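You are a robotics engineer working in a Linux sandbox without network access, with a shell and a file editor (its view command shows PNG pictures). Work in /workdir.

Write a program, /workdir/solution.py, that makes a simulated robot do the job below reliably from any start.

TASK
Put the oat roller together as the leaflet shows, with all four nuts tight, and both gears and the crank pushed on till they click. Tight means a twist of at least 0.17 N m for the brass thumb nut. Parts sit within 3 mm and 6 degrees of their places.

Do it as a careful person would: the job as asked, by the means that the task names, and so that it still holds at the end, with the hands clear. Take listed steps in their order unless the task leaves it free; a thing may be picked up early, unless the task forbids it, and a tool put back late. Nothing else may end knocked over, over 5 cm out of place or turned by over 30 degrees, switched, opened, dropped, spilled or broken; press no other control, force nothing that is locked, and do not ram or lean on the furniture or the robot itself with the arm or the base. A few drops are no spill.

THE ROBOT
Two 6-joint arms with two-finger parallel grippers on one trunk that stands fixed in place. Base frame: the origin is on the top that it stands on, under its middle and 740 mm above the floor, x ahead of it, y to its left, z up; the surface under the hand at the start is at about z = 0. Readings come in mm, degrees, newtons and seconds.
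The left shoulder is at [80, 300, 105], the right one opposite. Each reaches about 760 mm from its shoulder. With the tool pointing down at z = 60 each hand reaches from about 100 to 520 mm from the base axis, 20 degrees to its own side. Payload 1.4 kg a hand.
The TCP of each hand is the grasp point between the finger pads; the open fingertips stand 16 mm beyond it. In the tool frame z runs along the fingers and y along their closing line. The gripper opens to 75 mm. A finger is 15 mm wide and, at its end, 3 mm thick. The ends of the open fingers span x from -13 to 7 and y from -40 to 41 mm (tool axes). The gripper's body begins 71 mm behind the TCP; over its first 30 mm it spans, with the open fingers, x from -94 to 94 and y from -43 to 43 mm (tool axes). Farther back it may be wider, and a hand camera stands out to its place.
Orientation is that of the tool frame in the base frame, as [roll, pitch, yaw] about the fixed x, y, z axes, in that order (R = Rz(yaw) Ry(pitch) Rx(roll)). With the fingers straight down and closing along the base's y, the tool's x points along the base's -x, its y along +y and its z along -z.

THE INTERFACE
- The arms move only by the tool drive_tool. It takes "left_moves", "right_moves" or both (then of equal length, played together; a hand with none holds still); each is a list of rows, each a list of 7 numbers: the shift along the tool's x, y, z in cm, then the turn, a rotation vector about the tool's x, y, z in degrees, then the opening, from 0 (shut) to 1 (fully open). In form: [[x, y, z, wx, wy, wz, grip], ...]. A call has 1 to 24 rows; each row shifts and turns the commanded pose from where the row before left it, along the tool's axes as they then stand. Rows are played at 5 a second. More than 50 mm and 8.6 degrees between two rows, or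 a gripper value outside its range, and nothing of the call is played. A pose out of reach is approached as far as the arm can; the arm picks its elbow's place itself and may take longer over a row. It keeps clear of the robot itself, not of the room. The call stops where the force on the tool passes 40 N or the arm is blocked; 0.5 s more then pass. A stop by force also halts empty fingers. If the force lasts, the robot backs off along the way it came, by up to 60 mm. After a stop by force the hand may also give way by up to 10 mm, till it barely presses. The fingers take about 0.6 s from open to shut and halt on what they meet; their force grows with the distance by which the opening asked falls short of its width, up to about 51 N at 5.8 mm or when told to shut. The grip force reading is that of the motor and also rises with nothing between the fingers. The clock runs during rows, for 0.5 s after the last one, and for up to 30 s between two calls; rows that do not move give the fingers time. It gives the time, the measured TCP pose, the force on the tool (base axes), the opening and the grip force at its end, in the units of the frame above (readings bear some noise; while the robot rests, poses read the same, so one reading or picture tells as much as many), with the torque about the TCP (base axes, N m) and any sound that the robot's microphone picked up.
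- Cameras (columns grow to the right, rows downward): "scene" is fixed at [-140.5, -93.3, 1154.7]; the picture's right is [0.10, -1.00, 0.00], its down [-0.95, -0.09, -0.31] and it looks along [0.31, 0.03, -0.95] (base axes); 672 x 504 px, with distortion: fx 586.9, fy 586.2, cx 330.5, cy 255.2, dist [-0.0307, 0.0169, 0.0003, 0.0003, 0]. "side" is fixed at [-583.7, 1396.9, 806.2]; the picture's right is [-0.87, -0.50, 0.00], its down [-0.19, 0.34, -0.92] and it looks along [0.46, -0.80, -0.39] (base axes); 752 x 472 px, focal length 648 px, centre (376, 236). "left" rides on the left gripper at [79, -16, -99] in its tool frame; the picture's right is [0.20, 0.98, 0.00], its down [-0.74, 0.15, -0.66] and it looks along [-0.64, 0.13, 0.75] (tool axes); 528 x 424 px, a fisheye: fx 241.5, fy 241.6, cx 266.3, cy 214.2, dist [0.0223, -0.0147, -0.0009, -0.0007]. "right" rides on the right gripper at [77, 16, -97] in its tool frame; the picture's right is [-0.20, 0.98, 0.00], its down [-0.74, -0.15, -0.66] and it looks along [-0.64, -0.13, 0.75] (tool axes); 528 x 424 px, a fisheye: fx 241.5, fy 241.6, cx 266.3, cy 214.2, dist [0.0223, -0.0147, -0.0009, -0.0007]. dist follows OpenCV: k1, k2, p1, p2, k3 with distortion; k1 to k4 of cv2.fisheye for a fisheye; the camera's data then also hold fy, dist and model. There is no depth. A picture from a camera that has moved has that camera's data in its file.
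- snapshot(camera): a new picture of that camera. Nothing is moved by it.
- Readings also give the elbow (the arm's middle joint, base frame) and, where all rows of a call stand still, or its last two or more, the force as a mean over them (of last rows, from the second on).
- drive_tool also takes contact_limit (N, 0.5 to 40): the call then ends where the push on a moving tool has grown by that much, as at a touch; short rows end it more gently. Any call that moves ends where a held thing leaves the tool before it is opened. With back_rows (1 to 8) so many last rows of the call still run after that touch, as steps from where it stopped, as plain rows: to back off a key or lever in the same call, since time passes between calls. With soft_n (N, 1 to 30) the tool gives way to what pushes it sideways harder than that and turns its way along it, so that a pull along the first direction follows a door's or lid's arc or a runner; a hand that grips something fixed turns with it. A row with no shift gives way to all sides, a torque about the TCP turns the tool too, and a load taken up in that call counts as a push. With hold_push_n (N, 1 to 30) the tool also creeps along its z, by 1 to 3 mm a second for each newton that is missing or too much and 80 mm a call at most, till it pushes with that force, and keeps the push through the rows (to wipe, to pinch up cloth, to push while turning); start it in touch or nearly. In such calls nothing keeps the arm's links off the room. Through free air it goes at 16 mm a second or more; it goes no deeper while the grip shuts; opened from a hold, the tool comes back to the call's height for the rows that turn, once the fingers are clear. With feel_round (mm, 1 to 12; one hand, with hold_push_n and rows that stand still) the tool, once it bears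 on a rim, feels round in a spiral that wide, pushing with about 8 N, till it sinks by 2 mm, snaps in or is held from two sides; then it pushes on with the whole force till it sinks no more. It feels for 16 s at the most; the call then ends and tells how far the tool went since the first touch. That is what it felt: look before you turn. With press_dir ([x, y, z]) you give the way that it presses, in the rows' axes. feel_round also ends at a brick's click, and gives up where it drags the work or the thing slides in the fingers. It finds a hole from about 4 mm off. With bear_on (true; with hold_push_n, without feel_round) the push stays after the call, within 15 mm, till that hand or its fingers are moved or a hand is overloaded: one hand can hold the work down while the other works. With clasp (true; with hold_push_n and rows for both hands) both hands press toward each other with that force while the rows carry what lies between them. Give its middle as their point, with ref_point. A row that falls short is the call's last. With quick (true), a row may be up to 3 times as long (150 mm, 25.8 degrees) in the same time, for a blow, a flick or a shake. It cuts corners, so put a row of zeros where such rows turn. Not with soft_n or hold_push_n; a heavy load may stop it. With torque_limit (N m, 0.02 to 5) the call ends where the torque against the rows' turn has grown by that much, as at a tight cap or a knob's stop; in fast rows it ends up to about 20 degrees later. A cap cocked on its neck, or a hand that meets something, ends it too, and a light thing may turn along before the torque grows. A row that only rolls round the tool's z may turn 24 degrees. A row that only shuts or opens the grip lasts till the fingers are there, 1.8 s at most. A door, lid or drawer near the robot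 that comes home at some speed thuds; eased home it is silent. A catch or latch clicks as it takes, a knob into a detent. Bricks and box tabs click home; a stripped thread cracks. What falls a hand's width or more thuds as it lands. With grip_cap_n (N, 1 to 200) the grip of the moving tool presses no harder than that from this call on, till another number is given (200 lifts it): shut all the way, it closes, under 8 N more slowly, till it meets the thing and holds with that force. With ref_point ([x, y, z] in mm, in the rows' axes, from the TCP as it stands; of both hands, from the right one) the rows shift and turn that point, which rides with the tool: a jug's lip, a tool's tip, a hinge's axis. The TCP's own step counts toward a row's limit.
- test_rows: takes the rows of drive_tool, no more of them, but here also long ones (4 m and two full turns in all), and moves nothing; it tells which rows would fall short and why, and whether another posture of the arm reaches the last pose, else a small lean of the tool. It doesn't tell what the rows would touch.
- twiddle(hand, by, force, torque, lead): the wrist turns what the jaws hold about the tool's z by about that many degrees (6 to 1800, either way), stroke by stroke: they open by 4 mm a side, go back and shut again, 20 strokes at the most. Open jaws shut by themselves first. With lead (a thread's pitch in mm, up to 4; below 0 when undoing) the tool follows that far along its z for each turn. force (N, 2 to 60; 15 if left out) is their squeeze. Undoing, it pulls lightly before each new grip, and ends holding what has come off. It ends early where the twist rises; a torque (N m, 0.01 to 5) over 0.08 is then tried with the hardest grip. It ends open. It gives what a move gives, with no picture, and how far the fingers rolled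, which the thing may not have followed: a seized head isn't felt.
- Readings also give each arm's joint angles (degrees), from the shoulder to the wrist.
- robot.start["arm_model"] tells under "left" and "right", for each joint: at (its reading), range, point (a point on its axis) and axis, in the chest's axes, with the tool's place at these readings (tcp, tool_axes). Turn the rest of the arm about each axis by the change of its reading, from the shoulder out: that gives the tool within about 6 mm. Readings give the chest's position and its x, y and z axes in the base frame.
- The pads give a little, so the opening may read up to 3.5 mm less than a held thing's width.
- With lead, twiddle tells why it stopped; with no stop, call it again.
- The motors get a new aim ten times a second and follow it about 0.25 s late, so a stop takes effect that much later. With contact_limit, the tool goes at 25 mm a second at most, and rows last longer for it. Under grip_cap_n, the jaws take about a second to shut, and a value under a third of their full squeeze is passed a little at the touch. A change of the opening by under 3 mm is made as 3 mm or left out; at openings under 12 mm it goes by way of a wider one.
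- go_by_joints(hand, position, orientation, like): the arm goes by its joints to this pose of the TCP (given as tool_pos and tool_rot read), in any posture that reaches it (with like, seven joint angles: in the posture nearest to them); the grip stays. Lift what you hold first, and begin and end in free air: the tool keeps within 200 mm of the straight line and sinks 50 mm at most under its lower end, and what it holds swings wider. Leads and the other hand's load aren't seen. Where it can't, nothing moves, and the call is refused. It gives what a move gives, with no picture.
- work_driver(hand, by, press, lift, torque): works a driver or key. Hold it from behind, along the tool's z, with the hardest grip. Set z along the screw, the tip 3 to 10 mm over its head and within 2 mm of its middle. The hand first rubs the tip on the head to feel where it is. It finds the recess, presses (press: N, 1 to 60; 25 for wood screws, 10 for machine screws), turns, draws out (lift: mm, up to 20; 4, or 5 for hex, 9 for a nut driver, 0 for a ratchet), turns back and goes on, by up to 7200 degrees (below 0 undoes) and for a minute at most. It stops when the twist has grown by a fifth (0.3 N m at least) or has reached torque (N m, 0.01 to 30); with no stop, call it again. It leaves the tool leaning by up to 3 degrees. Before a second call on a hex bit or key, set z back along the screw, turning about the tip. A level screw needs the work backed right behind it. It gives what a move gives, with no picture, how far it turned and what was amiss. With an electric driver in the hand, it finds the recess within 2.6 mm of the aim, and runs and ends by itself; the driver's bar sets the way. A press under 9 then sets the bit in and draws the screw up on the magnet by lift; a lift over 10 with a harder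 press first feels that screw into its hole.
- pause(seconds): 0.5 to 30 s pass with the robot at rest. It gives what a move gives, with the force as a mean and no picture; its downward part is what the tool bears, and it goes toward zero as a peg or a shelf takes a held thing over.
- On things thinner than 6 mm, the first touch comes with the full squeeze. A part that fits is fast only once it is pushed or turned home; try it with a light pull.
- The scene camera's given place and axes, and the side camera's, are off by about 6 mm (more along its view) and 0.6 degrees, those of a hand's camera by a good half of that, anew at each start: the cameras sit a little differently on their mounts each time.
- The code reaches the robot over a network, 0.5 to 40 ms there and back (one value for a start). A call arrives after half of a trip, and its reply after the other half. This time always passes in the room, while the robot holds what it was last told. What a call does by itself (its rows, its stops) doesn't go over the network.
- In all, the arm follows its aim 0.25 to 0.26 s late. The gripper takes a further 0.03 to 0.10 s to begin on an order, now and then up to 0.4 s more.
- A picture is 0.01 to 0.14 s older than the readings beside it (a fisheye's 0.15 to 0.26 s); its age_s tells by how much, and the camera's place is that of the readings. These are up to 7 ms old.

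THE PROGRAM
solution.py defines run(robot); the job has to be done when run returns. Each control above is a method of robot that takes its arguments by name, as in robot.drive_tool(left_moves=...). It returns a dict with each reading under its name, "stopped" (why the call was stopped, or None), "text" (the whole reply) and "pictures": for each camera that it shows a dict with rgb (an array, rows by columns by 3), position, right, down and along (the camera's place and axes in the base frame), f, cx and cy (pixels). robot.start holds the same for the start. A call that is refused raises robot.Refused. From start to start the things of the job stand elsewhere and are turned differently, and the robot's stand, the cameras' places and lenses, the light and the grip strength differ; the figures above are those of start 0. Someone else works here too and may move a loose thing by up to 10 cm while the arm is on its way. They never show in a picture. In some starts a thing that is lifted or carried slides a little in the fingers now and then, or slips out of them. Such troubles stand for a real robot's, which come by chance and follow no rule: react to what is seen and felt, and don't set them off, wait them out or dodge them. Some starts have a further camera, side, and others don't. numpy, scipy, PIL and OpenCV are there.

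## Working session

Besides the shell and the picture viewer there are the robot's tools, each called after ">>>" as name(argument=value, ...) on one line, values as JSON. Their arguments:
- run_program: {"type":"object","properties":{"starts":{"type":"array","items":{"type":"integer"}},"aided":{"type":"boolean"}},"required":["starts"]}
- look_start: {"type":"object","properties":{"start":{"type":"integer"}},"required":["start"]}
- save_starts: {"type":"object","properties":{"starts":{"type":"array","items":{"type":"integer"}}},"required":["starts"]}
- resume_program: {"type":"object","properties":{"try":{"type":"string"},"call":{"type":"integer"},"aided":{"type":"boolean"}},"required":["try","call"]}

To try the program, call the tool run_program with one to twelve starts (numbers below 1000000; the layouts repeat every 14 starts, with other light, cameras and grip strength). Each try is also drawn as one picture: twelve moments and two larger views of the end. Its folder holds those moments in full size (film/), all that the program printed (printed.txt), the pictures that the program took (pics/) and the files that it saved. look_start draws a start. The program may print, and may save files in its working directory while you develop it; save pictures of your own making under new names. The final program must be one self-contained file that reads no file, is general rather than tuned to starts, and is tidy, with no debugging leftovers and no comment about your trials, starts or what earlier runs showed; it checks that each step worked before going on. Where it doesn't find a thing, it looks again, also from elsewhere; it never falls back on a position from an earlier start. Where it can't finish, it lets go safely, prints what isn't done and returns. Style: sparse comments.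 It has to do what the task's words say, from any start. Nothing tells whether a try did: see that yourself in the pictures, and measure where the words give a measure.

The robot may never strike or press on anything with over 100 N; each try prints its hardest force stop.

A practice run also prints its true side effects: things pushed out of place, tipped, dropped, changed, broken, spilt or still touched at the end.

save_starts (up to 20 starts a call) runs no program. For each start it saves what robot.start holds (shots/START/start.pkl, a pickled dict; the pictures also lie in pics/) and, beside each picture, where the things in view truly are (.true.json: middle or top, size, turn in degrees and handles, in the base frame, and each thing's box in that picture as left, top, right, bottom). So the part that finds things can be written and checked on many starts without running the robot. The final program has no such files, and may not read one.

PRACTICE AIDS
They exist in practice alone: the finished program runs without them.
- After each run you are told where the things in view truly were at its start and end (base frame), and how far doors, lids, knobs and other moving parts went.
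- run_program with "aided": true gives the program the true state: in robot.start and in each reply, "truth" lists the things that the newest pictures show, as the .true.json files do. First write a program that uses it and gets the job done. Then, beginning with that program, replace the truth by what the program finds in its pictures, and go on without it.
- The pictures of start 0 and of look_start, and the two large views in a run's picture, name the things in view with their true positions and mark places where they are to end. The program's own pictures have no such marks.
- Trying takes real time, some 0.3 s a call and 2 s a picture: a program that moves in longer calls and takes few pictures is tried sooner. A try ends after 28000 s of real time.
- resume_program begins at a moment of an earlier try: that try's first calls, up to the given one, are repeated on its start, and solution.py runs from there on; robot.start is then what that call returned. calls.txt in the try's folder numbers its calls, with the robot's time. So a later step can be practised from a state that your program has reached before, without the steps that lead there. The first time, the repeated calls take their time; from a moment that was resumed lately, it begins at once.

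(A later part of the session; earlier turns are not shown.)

```bash
cd /workdir; cat src/i_a_scout.py src/i_job.py
```

```text
# ---------------------------------------------------------------- keeping track of things

PARKED = (-20, 70, 80, 90, 0)
LOOKOUTS = (((-15, 75, 82, 60, 110), (5, 60, -50)), ((15, 45, 82, 60, 110), (35, -20)), ((-15, 75, 82, 120, -110), (110, 50, -10)))


def flat_axes(thing):
    return pose(thing.pose[:3, :3].T, thing.shape.middle)


class Scout:
    def __init__(self, robot):
        self.robot, self.world = robot, World()
        self.arms = [Arm(robot, self.world, side) for side in ('left', 'right')]
        self.scene = FixedEye(self.world, robot.start['pictures']['scene'])
        self.base, self.table = self.world.of('base')[0], None

    def loose(self, *kinds):
        """The parts that still lie about, of some kinds or of all."""
        return [t for t in self.world.of(*(kinds or SEATS)) if t.parent is None and not t.lost]

    def park(self, arm, avoid=None):
        """Puts an arm up out of the way, and clear of the spheres `avoid`."""
        parked = np.abs(arm.target[1:] - PARKED).max() < 2
        for yaw in [arm.target[0]] * int(parked) + [-15, -40, 10, -65, 35, -90]:
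            q = np.r_[yaw, PARKED]
            C, r = arm_balls(arm, q)
            if Room(arm).ball_gaps(q[None]).min() > 15 and (avoid is None or (cdist(C, avoid[0]) - r[:, None] - avoid[1]).min() > 70):
                return None if parked and yaw == arm.target[0] else arm.travel(q)

    def go(self, arm, q, grip=None):
        for other in self.arms:
            if other is not arm:
                self.park(other, arm_balls(arm, q))
        arm.travel(q, grip)

    def shoot(self, eye):
        if eye is self.scene:
            shot = Shot(self.world, eye, self.robot.snapshot(camera='scene')['pictures']['scene'])
            self.world.observe(eye, shot.view)
            scene_log(self, shot)  #D
        else:
            shot = Shot(self.world, eye, eye.picture())
            eye.look(shot.view)
        return shot

    def find(self, things, shots, area, least=0.66):
        for thing in things:
            thing.lost = True
        Chart(self.world, [shot for shot in shots if shot.eye.settled], area).find(things, least)
        log('find', *['%s %s' % (t.kind, '--' if t.lost else '%s %d %.2f' % (np.round(t.pose[:2, 3]), yaw_of(t.pose), t.sure)) for t in things])  #D
        return not any(thing.lost for thing in things)

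    def survey(self):
        shots = [] if self.scene.settled else [Shot(self.world, self.scene, self.robot.start['pictures']['scene'])]
        for arm in self.arms:
            arm.follow([np.r_[arm.q[0], PARKED[:4], arm.q[5]], np.r_[-45, PARKED]], 42)
        shots.append(self.shoot(self.scene))
        self.scene.settled = True
        self.find(self.world.things, shots, EVERYWHERE, 0.88)
        for thing in self.world.known:
            self.world.tie(thing, self.scene)
        self.search(self.world.things, shots)
        corners = [apply(t.pose, t.shape.hull) for t in self.world.things] + [FOOT_PLATES, [(-48, 0, 0)]]
        self.table = ConvexHull(np.vstack(corners)[:, :2]).equations
        for thing in self.world.of(*TWO_WAYS):
            if thing.sure < 0.2:
                self.refind(thing, shots)

    def search(self, things, shots):
        """Looks over the whole table, from more and more places, until these things are found."""
        for posture, yaws in LOOKOUTS:
            for arm, yaw in product(self.arms, yaws):
                q = np.r_[yaw, posture]
                if Room(arm, alone=True).ball_gaps(q[None]).min() > 15:
                    self.go(arm, q, 75)
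                    shots.append(self.shoot(arm))
            if self.find(things, shots, EVERYWHERE):
                return
        raise Trouble('not found: ' + ', '.join(thing.kind for thing in things if thing.lost))

    def vantage(self, spot, distance, shun=None):
        """Brings a hand's camera to where it sees a spot well, from another side than `shun`; returns the arm."""
        views = (rz(np.arange(0, 360, 30.0))[:, None] @ ry(np.arange(12, 70, 14.0)) @ rx(180)).reshape(-1, 4, 4)
        views = (views[:, None] @ rz(np.arange(0, 360, 45.0))).reshape(-1, 4, 4)
        cost = 4 * (1 + views[:, 2, 2]) + (0 if shun is None else 4 * np.maximum(views[:, :3, 2] @ unit(spot - shun) - 0.6, 0))
        found = []
        for arm in self.arms:
            G = shift(*spot) @ views @ shift(z=-distance) @ rx(-15) @ inv(arm.mount)
            Q = arm.joints_for(G, False)[0]
            total, i = Room(arm, alone=True).best(G[:, None], cost + np.abs(Q - arm.q).sum(1) / 300 + 9 * (G[:, 2, 3] < 105), 110, 200)
            if i is not None:
                found.append((total, arm, Q[i]))
        if not found:
            raise Trouble('a place cannot be looked at')
        _, arm, q = min(found, key=lambda f: f[0])
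        self.go(arm, q, 75)
        return arm

    def refind(self, thing, shots=()):
        """Looks for a thing round its last place, and then everywhere."""
        spot, shun, shots = thing.middle, None, list(shots)
        things = [thing, *self.world.of(*ROLLERS)] if thing.kind == 'cradle' else [thing]
        area = spot[:2] - 240, spot[:2] + 240
        if not shots:
            shots.append(self.shoot(self.scene))
            self.find(things, shots, area, 0.8)
        for _ in range(2):
            arm = self.vantage(spot if thing.lost else thing.middle, 300 if thing.lost else 230, shun)
            shun, thing.lost = arm.camera[:3, 3], True
            shots.append(self.shoot(arm))
            if self.find(things, shots, area) and thing.sure > 0.15:
                return
        if thing.lost:
            self.search(things, shots)

    def review(self):
        """Finds anew what is lost, or no longer shows where it was."""
        self.shoot(self.scene)
        gone = [t for t in self.loose() + [self.base] if t.match is not None and t.match < 0.3]
        for thing in gone + [t for t in self.world.things if t.lost]:
            self.refind(thing)

    def sight(self, arm, thing):
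        arm.look()
        free = thing.kind not in ROUND
        self.world.widen(arm, arm.view, thing, [spread((0, 0, free * k / 1.5), (k, k, 0)) for k in (4, 11)], flat_axes(thing))
        if (thing.match or 0) < 0.38:
            thing.lost = True
            raise Trouble('the %s is not where it was' % thing.kind)


# ---------------------------------------------------------------- carrying things

TIP = np.array([0.0, 0.0, 15.5])


class Place:
    """Where a thing is to go: it comes in against `out` and first meets its seat `entry` before the goal.

    It is let go `short` of the goal, leaning by `lean`; `play` is how far from the goal it may come to rest."""

    def __init__(self, goal, entry=0.0, play=None, out=UP, lean=(0, 0, 0), short=0.0, turns=None, push=0.0):
        self.goal, self.entry, self.play, self.out = goal, entry, play, np.array(out, float)
        self.lean, self.short, self.turns, self.push = np.array(lean, float), short, turns, push

    def on(self, T):
        return Place(T @ self.goal, self.entry, self.play, T[:3, :3] @ self.out, T[:3, :3] @ self.lean, self.short, self.turns, self.push)

    def left(self, T):
        return (T[:3, 3] - self.goal[:3, 3]) @ self.out

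    def at(self, distance, goal=None):
        return moved(self.goal if goal is None else goal, self.out * distance)

    def goals(self, kind):
        return self.goal @ (symmetries(kind) if self.turns is None else self.turns)

    def paths(self, G):
        return np.stack([G, self.at(self.entry / 2, G), G @ shift(z=-18), G @ shift(z=-36), self.at(self.entry + 16, G)], -3)


def shaft_seat(y, x, end, rest, **more):
    return Place(shift(x, y, SHAFT_Z) @ rest, end - x, spread(0.6, (0.5, 0.5, 0.5)), (1, 0, 0), **more)


SEATS = {
    'frame': [Place(shift(STUD_X, 0, PLATE), STUD_TOP - PLATE, spread((0.1, 0.1, 0.8), (0.8, 0.6, 0.1)), lean=(2, 0, 0)).on(rz(a))
              for a in (0, 180)],
    'box': [Place(shift(0, 0.3, PLATE), FRAME_TOP - PLATE, spread((0.1, 0.1, 1), (1, 1, 0.1)), lean=(0, 2, 0))],
    'fluted roller': [Place(shift(0, -ROLLER_Y, SHAFT_Z), 21, spread((0.1, 0.2, 0.5), (0.7, 0.5, 0.2)))],
    'black roller': [Place(shift(0, ROLLER_Y, SHAFT_Z), 21, spread((0.1, 0.2, 0.5), (0.7, 0.5, 0.2)))],
    'bar': [Place(shift(a * STUD_X, 0, FRAME_TOP), STUD_TOP - FRAME_TOP, spread((0.2, 0.2, 0.7), (0.5, 0.5, 0.1)),
                  lean=(0.7 * a, 0, 0), short=5.5) for a in (-1, 1)],
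    'nut': [Place(shift(*at, BAR_TOP), STUD_TOP - BAR_TOP, spread(0.3, (0.2, 0.2, 0.2)), short=6) for at in STUDS],
    'white gear': [shaft_seat(ROLLER_Y, 48, 60, ry(90), push=16)],
    'brass gear': [shaft_seat(-ROLLER_Y, 48, 74, ry(90), push=16)],
    'crank': [shaft_seat(-ROLLER_Y, 61, 74, np.eye(4), turns=rx(np.arange(-105, 106, 15.0)))],
    'hopper': [Place(shift(0, 0, BAR_TOP), 11, spread((0.2, 0.2, 1), (0.8, 0.8, 0.2)))],
    'lid': [Place(shift(0, 0, BAR_TOP + 70), 6, spread((0.2, 0.2, 1.5), (1.2, 1.2, 0.2)))]}


def pick_paths(G):
    return np.stack([G, G @ shift(z=-18), G @ shift(z=-42), moved(G, 22 * UP)], -3)


def slant(paths):
    """A cost for a tilted closing line; infinite where the hand would dip into the table."""
    low = apply(paths[:, 0], hand_shape(20, 1.0).hull)[..., 2].min(-1)
    return np.where(low > -4, 0.6 * paths[:, 0, 2, 1] ** 2, np.inf)


def wrench(room, poses, force):
    """A cost for what a push with the fingertips asks of the soft wrist."""
    arm = room.arm
    torque = np.abs(arm.chain.effort(arm.joints_for(poses, False)[0], TIP, force)[..., 3:]).max(-1)
    return np.where(torque < 3 + room.slack / 5, torque ** 2 / 2, np.inf)


def touches(spot, out, toward, azimuths, leans, opening=0):
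    """Tool poses whose foremost fingertip corner touches a spot on a face that looks along `out`."""
    side = unit(np.cross(toward, out))
    frame = pose(np.array([np.cross(side, -out), side, -out]).T, spot)
    G = frame @ rz(np.array(azimuths, float))[:, None, None] @ ry(np.array(leans, float))[:, None] @ rz(np.arange(0, 360, 15.0))
    G, tips = G.reshape(-1, 4, 4), hand_shape(opening).hull
    tips = apply(G, tips[tips[:, 2] > 15]) - spot
    weight = np.exp(-(tips @ out))[..., None]
    contact = (tips * weight).sum(1) / weight.sum(1)
    return moved(G, -contact + (contact @ out - (tips @ out).min(1))[:, None] * out)


class Choices:
    """What each grip would cost one arm at one end of a carry; the exact cost is worked out on demand."""

    def __init__(self, room, grips, paths, spares, costs=0.0):
        self.room, self.grips, self.paths, self.spares, self.known = room, grips, paths, spares, {}
        self.costs = costs + slant(paths.reshape(-1, *paths.shape[2:])).reshape(paths.shape[:2])
        self.bound = (self.costs + strain(room.arm, paths, room.slack).max(-1)).min(1)

    def exact(self, i):
        """Cost, index of the path, and the room to leave beside each finger."""
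        if i not in self.known:
            for k, spare in enumerate(self.spares):
                cost, j = self.room.best(self.paths[i], self.costs[i], self.grips[i].opening(spare))
                self.known[i] = cost + k, j, spare
                if j is not None:
                    break
        return self.known[i]

    def some(self, count):
        """Indices of workable grips, spread over the cheaper ones."""
        order = [i for i in np.argsort(self.bound + [g.cost for g in self.grips]) if self.bound[i] < np.inf]
        return list(islice((i for i in order if self.exact(i)[0] < np.inf), count))


def pick_choices(room, kind, T, grips):
    tools = np.array([g.tool for g in grips])[:, None]
    return Choices(room, grips, pick_paths(T @ symmetries(kind) @ tools), (6, 3))


def place_choices(room, kind, place, grips):
    goals = place.goals(kind)
    G = goals @ np.array([g.tool for g in grips])[:, None]
    costs = wrench(room, G, -place.push * place.out) if place.push else 0.0
    return Choices(room, grips, place.paths(G), (3.5, 2), costs + 2 * (kind == 'crank') * (1 - goals[:, 2, 2]))


def cheapest(first, second):
    """The grip that serves both ends of a carry best: (cost, index)."""
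    own = np.array([g.cost for g in first.grips])
    bound, found = own + first.bound + second.bound, (np.inf, None)
    for i in np.argsort(bound):
        if bound[i] >= found[0] - 0.3:
            break
        cost = own[i] + second.exact(i)[0]
        if cost + first.bound[i] < found[0] and cost + first.exact(i)[0] < found[0]:
            found = cost + first.exact(i)[0], i
    return found


class Hands(Scout):
    """Picking up and putting down."""

    def grasp(self, arm, thing, choices, i):
        _, j, spare = choices.exact(i)
        grip, turn = choices.grips[i], symmetries(thing.kind)[j]
        tool, centre = turn @ grip.tool, apply(turn, grip.centre)
        log('PICK', thing.kind, arm.side, np.round(thing.pose[:3, 3]), 'tool z', np.round((thing.pose @ tool)[:3, 2], 2), 'x', np.round((thing.pose @ tool)[:3, 0], 2), 'centre', grip.centre, 'cost', round(grip.cost, 2), round(choices.exact(i)[0], 2), spare)  #D
        self.go(arm, arm.joints_for(thing.pose @ tool @ shift(z=-42))[0], grip.opening(spare))
        self.world.loosen(thing, spread((0, 0, thing.kind not in ROUND), (1, 1, 0)), flat_axes(thing))
        self.sight(arm, thing)
        arm.line(thing.pose @ tool @ shift(z=-18))
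        self.sight(arm, thing)
        arm.line(thing.pose @ tool, 8)
        arm.settle(thing.pose @ tool, apply(inv(tool), centre), within=0.6)
        arm.hold = Grip(tool, centre, grip.width, grip.cost)
        return spare

    def pick(self, arm, thing, choices, i):
        self.tried = choices.grips[i]
        spare = self.grasp(arm, thing, choices, i)
        grip, tool, centre = arm.hold, arm.hold.tool, arm.hold.centre
        thing.stood = thing.pose
        self.world.hand_over(thing, arm)
        arm.fingers(0)
        log('closed', arm.opening, 'for', grip.width, 'rel', np.round(twist_of(inv(tool) @ inv(thing.rel)) * [57.3, 57.3, 57.3, 1, 1, 1], 1))  #D
        if not max(grip.width - 4.5, 0.8) < arm.opening < grip.width + 2.5:
            self.let_go(arm, max(grip.opening(spare), arm.opening + 6), None)
            thing.lost = True
            raise Trouble('the grip on the %s failed' % thing.kind)
        axes = pose(tool[:3, :3], centre)
        self.world.loosen(thing, spread((1.5, 0.5, 1.5), (0.4, 1.5, 0.4)), axes)
        self.world.pin(thing, inv(tool), spread((0.5, 20, 0.5), (20, 0.2, 20)), axes)
        arm.load = WEIGHT.get(thing.kind, 0.3)
        arm.line(moved(arm.pose, 22 * UP), 8, rest=2)
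        self.check_hold(arm, 1.0)

    def check_hold(self, arm, slip):
        """Sees how the held thing lies in the fingers now; True if it has slid."""
        thing, sd = arm.held, spread((0.4, 1.5, 0.8), (1, 0.1, 1))
        before, axes = thing.rel, pose(inv(thing.rel)[:3, :3], arm.hold.centre)
        self.world.loosen(thing, slip * sd, axes)
        arm.look()
        self.world.widen(arm, arm.view, thing, (4 * sd, 8 * sd), axes)
        log('in hand', np.round(twist_of(inv(arm.hold.tool) @ inv(thing.rel)) * [57.3, 57.3, 57.3, 1, 1, 1], 1), thing.match, 'F', arm.force, arm.torque)  #D
        return max(gap(before @ axes, thing.rel @ axes)) > 3.5

    def let_go(self, arm, opening, parent):
        thing = arm.held
        self.world.hand_over(thing, parent)
        arm.load, arm.push, arm.target = 0.0, None, arm.q
        arm.play([arm.chain.forward(arm.q)] * 3, [arm.grip, opening, opening])
        self.world.loosen(thing, spread(0.7, 0.7))
        arm.line(arm.pose @ shift(z=-36), 8)

    def carry(self, arm, place):
        """Brings the held thing to just before its place; returns the goal chosen and the room beside the fingers."""
        thing = arm.held
        for _ in range(3):
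            grip = Grip(inv(thing.rel), arm.hold.centre, arm.hold.width, 0)
            cost, j, spare = place_choices(Room(arm, alone=True, slack=2.5), thing.kind, place, [grip]).exact(0)
            if j is None:
                raise Trouble('the %s cannot be put in place as it is held' % thing.kind)
            turn = inv(place.goal) @ place.goals(thing.kind)[j]
            log('CARRY', thing.kind, round(cost, 1), 'tool z', np.round((place.goal @ turn @ grip.tool)[:3, 2], 2))  #D
            self.go(arm, arm.joints_for(place.at(place.entry + 16) @ turn @ grip.tool)[0])
            if not self.check_hold(arm, 1.5):
                break
        return turn, spare

    def set_down(self, arm, T):
        thing, place = arm.held, Place(T, 8 * (arm.held.kind in ROLLERS))
        turn, spare = self.carry(arm, place)
        arm.line(place.at(5) @ turn @ inv(thing.rel))
        arm.line(place.at(-1.5) @ turn @ inv(thing.rel), 3, trust=0)
        self.let_go(arm, arm.hold.opening(spare), None)
        self.world.put_on_table(thing, T if thing.kind in ROLLERS else T @ turn, 2, 3)
        self.sight(arm, thing)

    def insert(self, arm, locate):
        """Feeds the held thing a little way into the place that `locate` gives from what is known."""
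        thing = arm.held
        turn, spare = self.carry(arm, locate())
        for offset in ((0, 0), (0, 0), (1, 0), (-1, 0), (0, 1), (0, -1), (1.5, 1.2), (-1.5, -1.2), (1.5, -1.2), (-1.5, 1.2)):
            for _ in range(2):
                place = locate()
                T = place.at(place.entry + 3) @ turn @ inv(thing.rel)
                arm.line(T, 6)
                self.check_hold(arm, 0.3)
                place = locate()
                if gap(T @ thing.rel, place.at(place.entry + 3) @ turn)[0] < 1.5:
                    break
            T = moved(place.at(place.entry + 2.5), place.goal[:3, :2] @ offset if thing.kind != 'crank' else place.goal[:3, 1:3] @ offset)
            T = T @ turn @ inv(thing.rel)
            arm.line(T)
            arm.settle(T, thing.rel[:3, 3], place.out)
            before, depth = arm.force, min(5.0, place.entry - place.short - 1.5 * bool(place.short))
            arm.line(moved(T, -place.out * (2.5 + depth)), 1.5, trust=0, rest=2)
            left = place.left(thing.pose)
            log('bite', offset, 'left', round(left, 1), 'of', place.entry, 'F', arm.force - before, arm.torque, 'off', self.off(thing, place, turn))  #D
            if left < place.entry - depth + 2.2 and (arm.force - before) @ place.out < 5:
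                return turn, spare
            arm.line(T, 3, trust=0)
        raise Trouble('the %s does not go in' % thing.kind)

    def slide(self, arm, place, turn, end, lean=0.0):
        """Slides the held thing on until it is `end` from its goal, freeing it where it catches; True if it got there."""
        thing, left = arm.held, None
        side = unit(np.cross(place.out, (0.1, 1, 0.1)))
        for k in range(7):
            wander = lean + 1.2 * min(k, 1) * rotvec(2.4 * k * place.out) @ side
            tool = moved(place.goal, wander) @ turn @ inv(thing.rel)
            if k:
                arm.line(place.at(min(left + 2.5, place.entry - 2), tool), 3, trust=0)
            arm.line(place.at(end - 1.5, tool), 5, trust=0, contact_limit=6 + k)
            if k % 3 == 2:
                self.check_hold(arm, 0.7)
            left = place.left(thing.pose)
            log('slide', k, 'F', arm.force, arm.torque, 'off', self.off(thing, place, turn), arm.stopped)  #D
            if left < end + 1.6:
                return True
        return False

    def off(self, thing, place, turn):  #D
        return np.round(twist_of(inv(place.goal @ turn) @ thing.pose) * [57.3, 57.3, 57.3, 1, 1, 1], 1)  #D

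    def press(self, thing, place, spots, forces, opening=0):
        """Presses a thing on toward its place with the fingertips, at one of some spots (in its frame), till it clicks."""
        found = []
        for arm, spot in product(self.arms, spots):
            G = touches(apply(thing.pose, spot), place.out, (0.1, 0.3, 1), range(0, 360, 30), (0, 12, 24, 36, 48), opening)
            room, paths = Room(arm, alone=True), np.stack([moved(G, d * place.out) for d in (3, 14, 30)], 1)
            cost, i = room.best(paths, wrench(room, G, -min(forces[-1], 18) * place.out) + 3 * (1 + G[:, :3, 2] @ place.out), opening, 200)
            if i is not None:
                found.append((cost, arm, inv(thing.pose) @ G[i]))
        if not found:
            raise Trouble('the %s cannot be pressed home' % thing.kind)
        _, arm, tool = min(found, key=lambda f: f[0])
        log('PRESS', thing.kind, arm.side, _, np.round((thing.pose @ tool)[:3, 2], 2), place.left(thing.pose))  #D
        self.go(arm, arm.joints_for(place.at(30, thing.pose @ tool))[0], opening)
        arm.look()
        arm.line(place.at(3, thing.pose @ tool))
        T = place.at(-place.left(thing.pose), thing.pose @ tool)
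        self.push(arm, T, TIP, place.out, forces)
        arm.line(place.at(30, T))
        return arm

    def push(self, arm, T, point, out, forces):
        arm.clicked = False
        for force in forces:
            went = arm.line(T, 3, trust=0, push=(point, -force * out), rest=3)
            log('push', force, 'F', round(arm.force @ out, 1), arm.force, arm.torque, 'off', apply(arm.pose, point) - apply(T, point), round(gap(arm.pose, T)[1], 1), arm.clicked)  #D
            if arm.clicked or not went:
                break
        arm.line(T, 3, trust=0)
```

```bash
cd /workdir; cat src/j_kit.py src/k_haul.py
```

```text
# ---------------------------------------------------------------- the job

class Job(Hands):
    @property
    def base(self):
        return self.world.of('base')[0]

    def loose(self, kind):
        return [t for t in self.world.of(kind) if not t.fitted]

    def options(self, things, places):
        """Direct carries as (cost, arm, thing, pick choices, grip index, place index), cheapest first."""
        found = []
        for arm in self.arms:
            room = Room(arm, alone=True)
            grips = grips_of(things[0].kind)
            picks = [pick_choices(room, t.kind, t.pose, grips) for t in things]
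            for (thing, first), (k, place) in product(zip(things, picks), enumerate(places)):
                if first.bound.min() < np.inf:
                    cost, i = cheapest(first, place_choices(Room(arm, (thing,), alone=True), thing.kind, place, grips))
                    if i is not None:
                        found.append((cost, arm, thing, first, i, k))
        return sorted(found, key=lambda f: f[0])

    def free_spots(self, thing):
        """Middles of clear places on the table, which surely reaches as far as things stand on it."""
        stands = np.array([t.middle[:2] for t in self.world.things if not t.lost] + [(60, 300), (60, -300), (0, 0)])
        edges = ConvexHull(stands).equations
        grid = np.array(list(product(range(60, 640, 30), range(-660, 661, 30))), float)
        grid = grid[(grid @ edges[:, :2].T + edges[:, 2]).max(1) < -25]
        room = Room(self.arms[0], (thing,), alone=True)
        taken = cKDTree(np.vstack([room.points[:, :2], FIXED_BALLS[:3, :2]]))
        space = np.minimum(taken.query(grid)[0], np.linalg.norm(grid, axis=1) - 50) - thing.shape.radius
        return grid[space > 14], space[space > 14]

    def relay(self, thing, places):
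        """Sets a thing down where a hand can take it on to one of the places."""
        kind, grips = thing.kind, grips_of(thing.kind)
        spots, space = self.free_spots(thing)
        spin = rz(np.arange(0, 1 if kind in ROUND else 360, 20.0))
        lying = shift(*-thing.middle[:2]) @ thing.pose
        stops = (np.array([shift(*s) for s in spots])[:, None] @ spin @ lying).reshape(-1, 4, 4)
        cost = np.repeat(20 / np.minimum(space, 70), len(spin))
        legs = [[], []]
        for arm in self.arms:
            room = Room(arm, (thing,), alone=True)
            first = pick_choices(Room(arm, alone=True), kind, thing.pose, grips)
            legs[0] += [(arm, room, first, i, first.exact(i)[0]) for i in first.some(8)]
            for place in places:
                last = place_choices(room, kind, place, grips)
                legs[1] += [(arm, room, last, i, last.exact(i)[0]) for i in last.some(8)]
        log('relay', kind, [len(l) for l in legs], len(stops))  #D
        if not legs[0] or not legs[1]:
            raise Trouble('the %s cannot be %s' % (kind, 'put in place' if legs[0] else 'reached'))
        turns = symmetries(kind)[::3] if kind in ROUND else symmetries(kind)[:1] if kind in ROLLERS else symmetries(kind)
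        tables = []
        for leg in legs:
            table = []
            for arm, _, _, i, known in leg:
                G = stops[:, None] @ turns @ grips[i].tool
                table.append(known + grips[i].cost + np.maximum(strain(arm, G), strain(arm, G @ shift(z=-42))).min(1))
            tables.append(np.array(table))
        cost += tables[0].min(0) + tables[1].min(0)
        for s in np.argsort(cost)[:40]:
            if cost[s] == np.inf:
                break
            (arm, room, first, i, _), (taker, _, _, k, _) = (leg[t[:, s].argmin()] for leg, t in zip(legs, tables))
            then = Room(taker, (thing,), [(thing.shape, stops[s])], True)
            there = place_choices(room, kind, Place(stops[s]), [grips[i]]).exact(0)
            if there[1] is not None and pick_choices(then, kind, stops[s], [grips[k]]).exact(0)[1] is not None:
                self.pick(arm, thing, first, i)
                return self.set_down(arm, stops[s])
        raise Trouble('no place to set the %s down' % kind)

    def fetch(self, things, locators):
        """Gets one of the things into a hand that can put it in one of the places."""
        for _ in range(3):
            places = [locate() for locate in locators]
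            found = self.options(things, places)
            if found:
                _, arm, thing, first, i, k = found[0]
                self.pick(arm, thing, first, i)
                return arm, thing, k
            self.relay(min(things, key=lambda t: np.linalg.norm(t.middle - places[0].goal[:3, 3])), places)
        raise Trouble('the %s cannot be brought to its place' % things[0].kind)

    def seat(self, rel, entry, out=UP, **more):
        return lambda: Place(self.base.pose @ rel, self.base.pose[:3, :3] @ out, entry, **more)

    def drop_in(self, things, locators, play, bias=0.0, end=0.0):
        """Fits a part that only needs lowering into its place."""
        arm, thing, k = self.fetch(things, locators)
        turn, spare = self.insert(arm, locators[k])
        place = locators[k]()
        aside = bias * unit((place.goal[:3, 3] - self.base.middle) * [1, 1, 0])
        if thing.kind == 'frame':
            self.slide(arm, place, turn, 4)
            arm.line(moved(place.at(2), aside) @ turn @ inv(thing.rel), 3, trust=0)
        self.slide(arm, place, turn, end, aside)
        self.let_go(arm, arm.hold.opening(spare), self.base)
        self.confirm(arm, thing, inv(self.base.pose) @ place.goal @ turn, play)
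        return k

    def confirm(self, arm, thing, goal, play):
        self.world.pin(thing, goal, play)
        arm.look()
        log('SEATED', thing.kind, thing.match, np.round(twist_of(inv(goal) @ thing.rel) * [57.3, 57.3, 57.3, 1, 1, 1], 1))  #D
        thing.fitted = True

    def each(self, kind, locators, play, bias=0.0, end=0.0):
        locators = list(locators)
        while locators:
            locators.pop(self.drop_in(self.loose(kind), locators, play, bias, end))

    def frames(self):
        self.each('frame', [self.seat(rz(a) @ shift(STUD_X, 0, PLATE), STUD_TOP - PLATE) for a in (0, 180)], spread((0.1, 0.1, 0.8), (0.8, 0.6, 0.1)), 2.0)

    def box(self):
        self.each('box', [self.seat(shift(0, 0, PLATE), FRAME_TOP - PLATE)], spread((0.1, 0.1, 1), (1, 1, 0.1)))

    def rollers(self):
        for kind, y in (('fluted roller', -ROLLER_Y), ('black roller', ROLLER_Y)):
            self.each(kind, [self.seat(shift(0, y, SHAFT_Z), 21)], spread((50, 0.2, 0.5), (0.7, 0.5, 0.2)))

    def bars(self):
        self.each('bar', [self.seat(shift(a * STUD_X, 0, FRAME_TOP), STUD_TOP - FRAME_TOP) for a in (-1, 1)], spread((0.2, 0.2, 0.7), (0.5, 0.5, 0.1)), 0.7, 5.5)

    def hopper(self):
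        self.each('hopper', [self.seat(shift(0, 0, BAR_TOP), 11)], spread((0.2, 0.2, 1), (0.8, 0.8, 0.2)))

    def lid(self):
        hopper = self.world.of('hopper')[0]
        self.each('lid', [lambda: Place(hopper.pose @ shift(z=70), UP, 6)], spread((0.2, 0.2, 1.5), (1.2, 1.2, 0.2)))

    def sweep(self, arm, nut):
        """The longest clear arc of tool poses round a nut, in the tightening direction."""
        room, found = Room(arm, (nut,), alone=True), [(-9, None)]
        axis = shift(*nut.pose[:2, 3], BAR_TOP + 12.5)
        for lean in (-45, -35, -25, -15, 0):
            G = axis @ rz(-np.arange(0, 360, 10.0)) @ DOWN @ ry(lean) @ shift(z=-10)
            Q, margin = arm.joints_for(G, False)
            clear = [m > 5 and room.crowding(T[None], 34) < 1 for T, m in zip(G, margin)]
            for i in np.flatnonzero(clear):
                arc = [i]
                for k in np.arange(i + 1, i + 19) % 36:
                    if not clear[k] or np.abs(Q[k] - Q[arc[-1]]).max() > 22:
                        break
                    arc.append(k)
                arc = arc[:len(arc) - 1 + len(arc) % 2]
                found.append((len(arc) + min(margin[arc].min(), 20) / 20 + lean / 100, G[arc]))
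        return max(found, key=lambda f: f[0])

    def run_down(self, arm, arc, degrees):
        """Spins a nut with quick, light strokes."""
        aims = list(arm.chain.forward(arm.joints_for(arc[::2])[0]))
        for _ in range(40):
            count = min(len(aims), int(degrees / 20) + 1)
            if count < 3:
                break
            here = int(np.argmin([gap(arm.aim, A)[1] for A in aims]))
            back = [arm.aim] + aims[here::-1][1:] + aims[:1]
            done = arm.play(back + aims[:count], [34] * len(back) + [20] * count, quick=True)
            degrees -= 20 * (count - 1 if done else np.argmin([gap(arm.aim, A)[1] for A in aims]))
        arm.resync()

    def twist(self, arm, nut):
        return arm.torque[2] + np.cross(arm.pose[:3, 3] - nut.pose[:3, 3], arm.force)[2] / 1000

    def tighten(self, arm, nut, arc):
        """Turns a nut on with the hardest grip until it resists well beyond the twist asked for."""
        Q = arm.joints_for(arc)[0]
        for _ in range(14):
            here = int(np.abs(Q - arm.q).sum(1).argmin())
            arm.fingers(34)
            arm.follow(Q[here::-1], trust=0, rest=1, quick=True)
            arm.fingers(0)
            arm.follow(Q[1:], trust=0, rest=0, torque_limit=0.22)
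            log('tighten', arm.stopped, self.twist(arm, nut), arm.opening, arm.force, int(np.abs(Q - arm.q).sum(1).argmin()))  #D
            if arm.stopped or self.twist(arm, nut) > 0.18:
                T = arm.pose
                for extra in (4, 9, 14):
                    arm.line(shift(*nut.pose[:3, 3]) @ rz(-extra) @ shift(*-nut.pose[:3, 3]) @ T, trust=0, rest=0)
                    log('  more', extra, self.twist(arm, nut), arm.opening, arm.force)  #D
                    if self.twist(arm, nut) > 0.33:
                        return True
        return False

    def nut(self, locators):
        arm, nut, k = self.fetch(self.loose('nut'), locators)
        turn, spare = self.insert(arm, locators[k], 4.5)
        place = locators[k]()
        self.slide(arm, place, turn, 6)
        self.let_go(arm, arm.hold.opening(spare), self.base)
        self.confirm(arm, nut, inv(self.base.pose) @ place.at(6) @ turn, spread((0.5, 0.5, 50), (0.2, 0.2, 0.6)))
        _, arc, arm = max(((*self.sweep(a, nut), a) for a in self.arms), key=lambda f: f[0] + 3 * (f[2] is arm))
        log('arc', arm.side, len(arc), arc[0][:3, 2])  #D
        self.clear_for(arm)
        start = int(np.argmin([gap(arm.pose, G)[1] for G in arc[::2]])) * 2
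        arm.travel(arm.joints_for(arc[start] @ shift(z=-30))[0], 34)
        arm.look()
        arc = moved(arc, np.r_[nut.pose[:2, 3] - apply(arc[0], (0, 0, 10))[:2], 0])
        arm.line(arc[start])
        self.run_down(arm, arc, 1960)
        if not self.tighten(arm, nut, arc):
            raise Trouble('a nut does not get tight')
        arm.resync()
        arm.fingers(34)
        arm.line(arm.pose @ shift(z=-36))
        self.world.put(nut, inv(self.base.pose) @ place.goal, self.base, spread((0.2, 0.2, 0.01), (0.2, 0.2, 1)))
        self.confirm(arm, nut, nut.rel, spread(5, 5))
        return k

    def nuts(self):
        locators = [self.seat(shift(*at, BAR_TOP), STUD_TOP - BAR_TOP) for at in STUDS]
        while locators:
            locators.pop(self.nut(locators))

    def shaft(self, kind, y, x, end, **more):
        roller = self.world.of('fluted roller' if y < 0 else 'black roller')[0]

        def locate():
            on_base = inv(self.base.pose) @ roller.pose
            along = unit(on_base[:3, 0] * [1, 1, 0])
            T = self.base.pose @ shift(*on_base[:3, 3]) @ rz(np.degrees(np.arctan2(along[1], along[0]))) @ shift(x)
            return Place(T if kind == 'crank' else T @ ry(90), T[:3, 0], end - x, **more)
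        return locate

    def gear(self, kind, y, end):
        locate = self.shaft(kind, y, 48, end, push=16)
        arm, thing, _ = self.fetch(self.loose(kind), [locate])
        turn, spare = self.insert(arm, locate)
        place, arm.heard = locate(), ''
        T = place.goal @ turn @ inv(thing.rel)
        arm.line(T, 3, trust=0, contact_limit=8)
        log('on', 'F', arm.force, arm.torque, 'off', self.off(thing, place, turn))  #D
        for force in (6, 12, 18, 24, 30):
            arm.line(T, 3, trust=0, push=(thing.rel[:3, 3], -force * place.out), rest=3)
            log('push', force, 'F', arm.force, arm.torque, 'off', self.off(thing, place, turn), 'click' in arm.heard)  #D
            if 'click' in arm.heard:
                break
        arm.line(T, 3, trust=0)
        self.let_go(arm, arm.hold.opening(spare), self.base)
        self.confirm(arm, thing, inv(self.base.pose) @ place.goal @ turn, spread((0.5, 0.5, 50), (0.5, 0.5, 3)))

    def gears(self):
        self.gear('white gear', ROLLER_Y, 60)
        self.gear('brass gear', -ROLLER_Y, 74)

    def crank(self):
        locate = self.shaft('crank', -ROLLER_Y, 61, 74, turns=rx(np.arange(-105, 106, 15.0)))
        arm, thing, _ = self.fetch(self.loose('crank'), [locate])
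        turn, spare = self.insert(arm, locate)
        place, arm.heard = locate(), ''
        arm.line(place.at(-2) @ turn @ inv(thing.rel), 3, trust=0)
        log('on', 'F', arm.force, arm.torque, 'off', self.off(thing, place, turn))  #D
        self.let_go(arm, arm.hold.opening(spare), self.base)
        show_truth(self, 'crank')  #D
        self.world.put(thing, inv(self.base.pose) @ place.goal, self.base, spread((10, 1, 1), (4, 0.5, 0.5)))
        arm.look()
        log('crank', thing.match, self.off(thing, place, np.eye(4)))  #D
        arm, tool = self.poke(thing, (17, 0, 0), place.out, 16)
        T = locate().goal @ tool
        for force in (6, 12, 18, 24, 30):
            arm.line(T, 3, trust=0, push=(TIP, -force * place.out), rest=3)
            log('push', force, 'F', arm.force, arm.torque, 'off', apply(inv(locate().goal), apply(arm.pose, TIP)), 'click' in arm.heard)  #D
            if 'click' in arm.heard:
                break
        arm.line(moved(T, 30 * place.out))
        self.world.loosen(thing, spread((5, 0, 0), (3, 0, 0)))
        self.confirm(arm, thing, inv(self.base.pose) @ place.goal, spread((10, 1, 1), (4, 0.5, 0.5)))


def trail(state, stud, step, pieces=4):
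    """How the base (x, y, yaw in radians) swings behind a stud that is drawn along a straight step."""
    states = []
    for _ in range(pieces):
        c, s = np.cos(state[..., 2]), np.sin(state[..., 2])
        lever = np.stack([c * stud[..., 0] - s * stud[..., 1], s * stud[..., 0] + c * stud[..., 1]], -1)
        swing = (unit(lever)[..., 0] * step[..., 1] - unit(lever)[..., 1] * step[..., 0]) / pieces / SWING
        c, s = np.cos(swing), np.sin(swing)
        turned = np.stack([c * lever[..., 0] - s * lever[..., 1], s * lever[..., 0] + c * lever[..., 1]], -1)
        state = np.concatenate([state[..., :2] + lever + step / pieces - turned, (state[..., 2] + swing)[..., None]], -1)
        states.append(state)
    return np.stack(states, -2)


SWING = 170.0
RING = rz(np.arange(0, 360, 20.0))[:, :3, 0]
PRESS_SPOTS = {'white gear': 10 * RING + (0, 0, 12), 'brass gear': 9 * RING + (0, 0, 12), 'lid': 32 * RING + (0, 0, 10.8),
               'crank': [(x, side * 11, z) for x, z in ((8, 0), (30, -55), (50, -55)) for side in (-1, 1)],
               'nut': 6 * RING + (0, 0, 15), 'bar': [(0, -26, 10), (0, 26, 10)]}


def flat_pose(state):
    return moved(rz(np.degrees(state[..., 2])), state * [1, 1, 0])


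def flat_state(T):
    return np.r_[T[:2, 3], np.radians(yaw_of(T))]


def haul_choice(self, stud, step):
    base = self.base
    end = flat_pose(trail(flat_state(base.pose), stud, step)[-1])
    grips = [g for g in grips_of('base') if np.allclose(g.centre[:2], stud)]
    force = np.r_[7 * unit(step), 20]
    found = []
    for arm in self.arms:
        ends = []
        for T in (base.pose, end):
            room = Room(arm, (base,), [(base.shape, T)], True)
            G = T @ np.array([g.tool for g in grips])[:, None]
            ends.append(Choices(room, grips, pick_paths(G), (6, 4), wrench(room, G, force / 2)))
        cost, i = cheapest(*ends)
        if i is not None:
            found.append((cost, arm, ends[0], i))
    return min(found, key=lambda f: f[0], default=None)


def haul(self, stud, step):
    base = self.base
    _, arm, choices, i = haul_choice(self, stud, step)
    spare = self.grasp(arm, base, choices, i)
    arm.fingers(0)
    point, start, tool = apply(inv(arm.hold.tool), arm.hold.centre), flat_state(base.pose), inv(base.pose) @ arm.pose
    height, lift = apply(arm.pose, point)[2], 16
    for _ in range(6):
        push = point, np.r_[5 * unit(step), lift]
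        arm.line(moved(base.pose @ tool, 4 * UP), 3, trust=0, push=push)
        log('lift', lift, arm.opening, apply(arm.pose, point) - apply(base.pose @ tool, point), arm.force, arm.torque, round(gap(arm.pose, base.pose @ tool)[1], 1))  #D
        if apply(arm.pose, point)[2] > height + 3:
            break
        lift += 4
    way = moved(flat_pose(trail(start, stud, step)) @ tool, 4 * UP)
    arm.follow(arm.joints_for(way)[0], 7, trust=0, push=push)
    log('hauled', arm.opening, apply(arm.pose, point) - apply(way[-1], point), arm.force, arm.torque, round(gap(arm.pose, way[-1])[1], 1))  #D
    reached = apply(arm.pose, point)[:2] - apply(base.pose @ tool, point)[:2]
    T = flat_pose(trail(start, stud, reached)[-1])
    arm.line(T @ tool, 3, trust=0)
    self.world.put(base, T, None, spread((0.05, 0.05, 2 + np.linalg.norm(step) / 20), (2, 2, 0.1)), shift(*stud))
    arm.fingers(arm.hold.opening(spare))
    arm.resync()
    arm.line(arm.pose @ shift(z=-42), 8)
    arm.look()
    log('after', flat_state(T) * [1, 1, 57.3], flat_state(base.pose) * [1, 1, 57.3], base.match, 'from', start * [1, 1, 57.3], 'stud', stud, 'step', reached)  #D


def draw_choice(self, thing, skip=()):
    found = []
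    for arm in self.arms:
        inward = unit((arm.chain.foot - thing.middle) * [1, 1, 0])
        far = np.linalg.norm((arm.chain.foot - thing.middle)[:2])
        if far > 850:
            continue
        room = Room(arm, skip, alone=True)
        spots = apply(thing.pose, PRESS_SPOTS[thing.kind])
        spots = spots[spots[:, 2] > spots[:, 2].max() - 3]
        for spot in spots[np.argsort(-spots @ inward)[:2]]:
            G = touches(spot, UP, -inward, (-12, 0, 12), range(40, 76, 3))
            G = G[apply(G, hand_shape(0, arm.chain.sign).hull)[..., 2].min(-1) > 2]
            for length in (far - 600, 60):
                paths = np.stack([moved(G, 2.5 * UP), moved(G, 20 * UP), moved(G, 2.5 * UP + length * inward)], 1)
                cost, i = room.best(paths, np.zeros(len(G)), 0, 200)
                if i is not None:
                    found.append((cost, arm, G[i], spot, length * inward))
                    break
    return min(found, key=lambda f: f[0], default=None)


def draw_in(self, thing, force=4):
    _, arm, G, spot, step = draw_choice(self, thing)
    tool, point = inv(thing.pose) @ G, apply(inv(G), spot)
    log('DRAW', thing.kind, np.round(thing.pose[:3, 3]), np.round(G[:3, :3].T, 2).tolist(), apply(inv(thing.pose), spot), step)  #D
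    self.clear_for(arm)
    arm.travel(arm.joints_for(moved(G, 25 * UP + 40 * unit(step)))[0], 0)
    arm.look()
    arm.line(moved(thing.pose @ tool, 14 * UP))
    self.sight(arm, thing)
    G = thing.pose @ tool
    arm.line(moved(G, 3 * UP), 5)
    log('over', apply(arm.pose, point) - apply(G, point), arm.force, arm.q, arm.stopped)  #D
    arm.line(G, 3, trust=0, push=(point, -force * UP))
    log('pressed', apply(arm.pose, point) - apply(G, point), arm.force, arm.stopped)  #D
    arm.line(moved(G, step), 8, trust=0, push=(point, -force * UP))
    log('drawn', apply(arm.pose, point) - apply(G, point), arm.force, arm.stopped)  #D
    arm.line(moved(G, step + 20 * UP), 8, trust=0)
    self.world.put_on_table(thing, moved(thing.pose, step), 6, 10)
    arm.look()
    log('after', thing.pose[:3, 3], thing.match)  #D
```

```bash
cd /workdir; cat src/z_dev.py mock.py e.py mk.sh truthpose.py plot.py ed.py
```

```text
import pickle, time, os, traceback
np.set_printoptions(suppress=True, linewidth=250, precision=2)
LOG = None
T0 = time.time()


def log(*a):
    global LOG
    LOG = LOG or open('log.txt', 'w')
    print('%d %.0f' % (Counter.n, time.time() - T0), *a, file=LOG, flush=True)


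class Counter:
    n, pics, truth = 0, 0, {}

    def __init__(self, robot):
        self.robot, self.start, self.Refused = robot, robot.start, robot.Refused

    def __getattr__(self, name):
        def call(**kw):
            r = getattr(self.robot, name)(**kw)
            Counter.n += 1
            Counter.last = r
            return r
        return call


def note(self, reply):
    odd = [l for l in reply.get('text', '').split('\n') if l and not l.startswith(('left_', 'right_', 'chest', 'clock', 'picture', 'stops so far')) and 'joints allow' not in l]
    if odd and 'pictures' in reply and not reply['pictures']: log('   !', odd)


def drawn(self, tracks, before):
    log('  look', self.side, 'pic%d' % Counter.n, np.round(gap(before, self.camera), 1), ' '.join('%s%.0f' % (getattr(t.thing, 'kind', 'F')[:3], t.quality * 100) for t in tracks))
    os.makedirs('ov', exist_ok=True)
    im = cv2.resize((255 * (self.view.rgb[..., ::-1] / 255) ** 0.7).astype(np.uint8), None, fx=2, fy=2, interpolation=cv2.INTER_CUBIC)
    for t in tracks:
        for p in t.uv: im[int(np.clip(2 * p[1] + 1, 0, 847)), int(np.clip(2 * p[0] + 1, 0, 1055))] = (0, 255, 0) if t.quality > 0.38 else (0, 0, 255)
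    cv2.imwrite('ov/%d.jpg' % Counter.n, im, [1, 92])


Arm.note, Arm.drawn = note, drawn


class Saver(pickle.Pickler):
    def persistent_id(self, o):
        if isinstance(o, Counter): return 'robot'
        if isinstance(o, View): return 'none'
        if isinstance(o, type) and globals().get(o.__name__) is o and o.__module__ == Job.__module__: return 'class ' + o.__name__
        if isinstance(o, Shape): return 'shape ' + next(k for k in list(COUNT) + list(ROLLERS) if shape_of(k) is o)


class Loader(pickle.Unpickler):
    def persistent_load(self, k):
        return self.robot if k == 'robot' else None if k == 'none' else globals()[k[6:]] if k.startswith('class') else shape_of(k[6:])


def checkpoint(job, name):
    log('CHECKPOINT', name, 'call', Counter.n)
    with open('ck_%s.pkl' % name, 'wb') as f: Saver(f).dump((job, Counter.n))


def restore(path, robot):
    l = Loader(open(path, 'rb')); l.robot = robot
    job, Counter.n = l.load()
    return job


def aided_start(job, robot):
    things = {(t['name'], tuple(t['centre'])): t for t in robot.start['truth']}
    for i in range(14):
        known = {(t['name'], tuple(t['centre'])): t for f in glob.glob('/workdir/shots/%d/pics/*.true.json' % i) + glob.glob('/workdir/shots/%d/pics/*.true.json' % (i + 14)) for t in json.load(open(f))['things']}
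        if len(set(known) & set(things)) > 5: things.update(known); break
    if os.path.exists('/workdir/more/%d.json' % i): things.update({(t['name'], tuple(t['centre'])): t for t in json.load(open('/workdir/more/%d.json' % i))})
    rng = np.random.default_rng(0)
    for k, T in true_world(list(things.values())):
        t = Thing(job.world, k, T); job.world.things.append(t); job.world.put_on_table(t, moved(T, np.r_[rng.normal(size=2) * 1.5, 0]), 2, 2)
    log('things', len(job.world.things))


import glob, json


def truth_fix(job, kind):
    r = job.robot.snapshot(camera='scene')
    for k, T in true_world(r['truth']):
        if k == kind and T[2, 3] < 30:
            t = min(job.loose(k), key=lambda t: gap(t.pose, T)[0])
            if 10 < gap(t.pose, T)[0] < 130: log('TRUTH FIX', k, T[:3, 3]); job.world.put_on_table(t, T, 2, 2)


def show_truth(job, *names):
    r = job.robot.snapshot(camera='scene'); B = inv([T for k, T in true_world(r['truth']) if k == 'base'][0])
    log('TRUTH base', inv(B)[:2, 3], round(yaw_of(inv(B))), *['%s%s%d' % (KIND[t['name']][:3], np.round(apply(B, t['centre']), 1), t['yaw']) for t in r['truth'] if KIND.get(t['name']) in names and np.abs(apply(B, t['centre'])[:2]).max() < 110])


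def dev_step(job, step):
    for _ in range(3):
        try:
            getattr(job, step)(); break
        except Trouble as e:
            log('TROUBLE', e)
            if 'not where' not in str(e): raise
            for a in job.arms: job.park(a)
            truth_fix(job, str(e)[4:].split(' is')[0])
    checkpoint(job, step)
# kinematic stand-in for the robot: no pictures, perfect tracking; for debugging the planner
exec(open('dev.py').read())
import os; os.makedirs('/tmp/mock',exist_ok=True)
class Mock:
    class Refused(Exception): pass
    def __init__(s,st):
        s.start=st; s.T={k:T_of(st,k) for k in('left','right')}; s.g={k:75. for k in s.T}; s.job=None; s.rows=0
    def reply(s):
        r={'text':'','stopped':None,'pictures':{}}
        for k,T in s.T.items():
            r.update({k+'_tool_pos':T[:3,3].copy(),k+'_tool_rot':Rotation.from_matrix(T[:3,:3]).as_euler('xyz',degrees=True),k+'_opening':s.g[k],k+'_finger_force':0,k+'_force':[0,0,0],k+'_wrist_torque':[0,0,0.4]})
        return r
    def drive_tool(s,**kw):
        for k in s.T:
            for r in kw.get(k+'_moves',[]):
                m=3 if kw.get('quick') else 1; assert np.linalg.norm(r[:3])<=5*m and np.linalg.norm(r[3:6])<=8.6*m
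                s.T[k]=nudge(s.T[k],np.r_[np.radians(r[3:6]),np.array(r[:3])*10]); s.g[k]=r[6]*75; s.rows+=1
                if r[6]==0: s.g[k]=s.width
        return s.reply()
def fake_look(self,things=None):
    Counter.pics+=1
    for t in self.world.things: t.match=0.9
Arm.look=fake_look
STIFFNESS=STIFFNESS*1e4
_pick=Hands.pick
def pick(self,arm,thing,choices,i):
    self.robot.robot.width=choices.grips[i].width; return _pick(self,arm,thing,choices,i)
Hands.pick=pick
def log(*a):
    if a[0] not in('settle','closed','in hand','bite','down','slide','push','on','tighten','  more','SEATED'): print('%d %.1f'%(Counter.n,time.time()-T0),*a)
def show_truth(*a): pass
def mock_job(i,leaf):
    st=start(i); st['truth']=truth(i); robot=Counter(Mock(st)); job=Job(robot); aided_start(job,robot)
    job.world.things.append(Thing(job.world,'leaflet',leaf)); return job
if __name__=='__main__':
    job=mock_job(4,shift(621,77,0))
    for step in ('frames','box','rollers','bars'): getattr(job,step)()
    print(Counter.pics,job.robot.robot.rows)
def run(robot):
    robot=Counter(robot); shots=[]
    try:
        job=Job(robot)
        def snap(cam):
            r=robot.snapshot(camera=cam); shots.append(dict(cam=cam,pic=r['pictures'][cam],q=[a.q.copy() for a in job.arms],opening=[a.opening for a in job.arms],truth=r.get('truth')))
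        shots.append(dict(cam='scene',pic=robot.start['pictures']['scene'],q=[a.q.copy() for a in job.arms],opening=[a.opening for a in job.arms],truth=robot.start.get('truth')))
        for a in job.arms: a.follow([np.array([a.q[0],-20,70,80,90,a.q[5]])],42)
        for a in job.arms: a.travel(np.array([-75,-20,70,80,90,0.]))
        snap('scene')
        for a in job.arms:
            for q in ([-50,-15,75,82,60,110],[5,-15,75,82,60,110],[60,-15,75,82,60,110])+(([5,15,45,82,60,110],) if a.side=='right' else ()):
                a.travel(np.array(q,float)); snap(a.side)
                if q[0]==60: snap('scene')
            a.travel(np.array([-75,-20,70,80,90,0.]))
    except Exception: log(traceback.format_exc())
    pickle.dump(shots,open('shots.pkl','wb')); log('end')
cat src/*.py truthpose.py e.py > solution.py
KIND={'oat roller base':'base','side frame':'frame','bearing bar':'bar','fluted roller':'fluted roller','black roller':'black roller','oat hopper':'hopper','hopper lid':'lid','flake box':'box','brass gear':'brass gear','white gear':'white gear','roller crank':'crank','brass thumb nut':'nut'}
def true_pose(t):
    k=KIND[t['name']]; x,y,z=t['centre']; a=t['yaw']
    if k=='frame': return shift(x,y,0)@rz(a)@shift(-7)
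    if k=='box': return shift(x,y,0)@rz(a)@shift(0,10.5)
    if k=='fluted roller': return shift(x,y,25.5)@rz(a+90)@shift(-14)
    if k=='black roller': return shift(x,y,25.5)@rz(a+90)@shift(-7)
    if k=='crank': return shift(x,y,11)@rz(a-90)@rx(90)@shift(-30.5,0,27.5)
    return shift(x,y,0)@rz(a)
def true_world(tr):
    W=[(KIND[t['name']],true_pose(t)) for t in tr if t['name'] in KIND]; d=dict(W)
    if 'fluted roller' in d and 'black roller' in d:
        c=(d['fluted roller'][:3,3]+d['black roller'][:3,3])/2; W.append(('cradle',pose(d['fluted roller'][:3,:3],[c[0],c[1],0])))
    return W
COL={'base':(60,60,60),'frame':(0,140,0),'bar':(150,150,150),'nut':(0,170,220),'brass gear':(0,120,200),'white gear':(220,180,180),'crank':(0,200,100),'hopper':(200,160,120),'lid':(0,0,200),'box':(60,140,200),'cradle':(40,90,140),'leaflet':(200,200,200),'fluted roller':(120,120,120),'black roller':(0,0,0)}
S=0.3
def px(p): return (int(210-p[1]*S+20),int(290-p[0]*S-50))
def draw_layout(L,title='',extra=()):
    im=np.full((300,460,3),255,np.uint8)
    for y in(-300,300):
        cv2.circle(im,px((60,y)),int(52*S),(0,0,0),1)
        for r in(330,470,665): cv2.circle(im,px((60,y)),int(r*S),(235,225,215),1)
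    cv2.circle(im,px((0,0)),int(48*S),(0,0,0),1)
    for k,T in L:
        for c in shape_of(k).corners: cv2.fillConvexPoly(im,cv2.convexHull(np.array([px(p) for p in apply(T,c)])),COL[k])
        if k in('base','cradle'): cv2.arrowedLine(im,px(T[:3,3]),px(apply(T,(130,0,0))),(0,0,255),1)
    for T in extra:
        cv2.polylines(im,[np.array([px(p) for p in apply(T,[(-85,-72,0),(85,-72,0),(85,72,0),(-85,72,0)])])],True,(255,0,0),1); cv2.arrowedLine(im,px(T[:3,3]),px(apply(T,(130,0,0))),(255,0,0),1)
    cv2.putText(im,title,(5,20),0,0.6,(0,0,0),1); im[-1]=0; im[:,-1]=0
    return im
def sub(f,a,b):
    f='/workdir/src/'+f if '/' not in f else f
    s=open(f).read(); assert s.count(a)==1,(f,s.count(a),a); open(f,'w').write(s.replace(a,b))
def between(f,a,b,new):
    f='/workdir/src/'+f if '/' not in f else f
    s=open(f).read(); assert s.count(a)==1,(f,s.count(a),a); i=s.index(a); j=s.index(b,i) if b else len(s); open(f,'w').write(s[:i]+new+s[j:])
```

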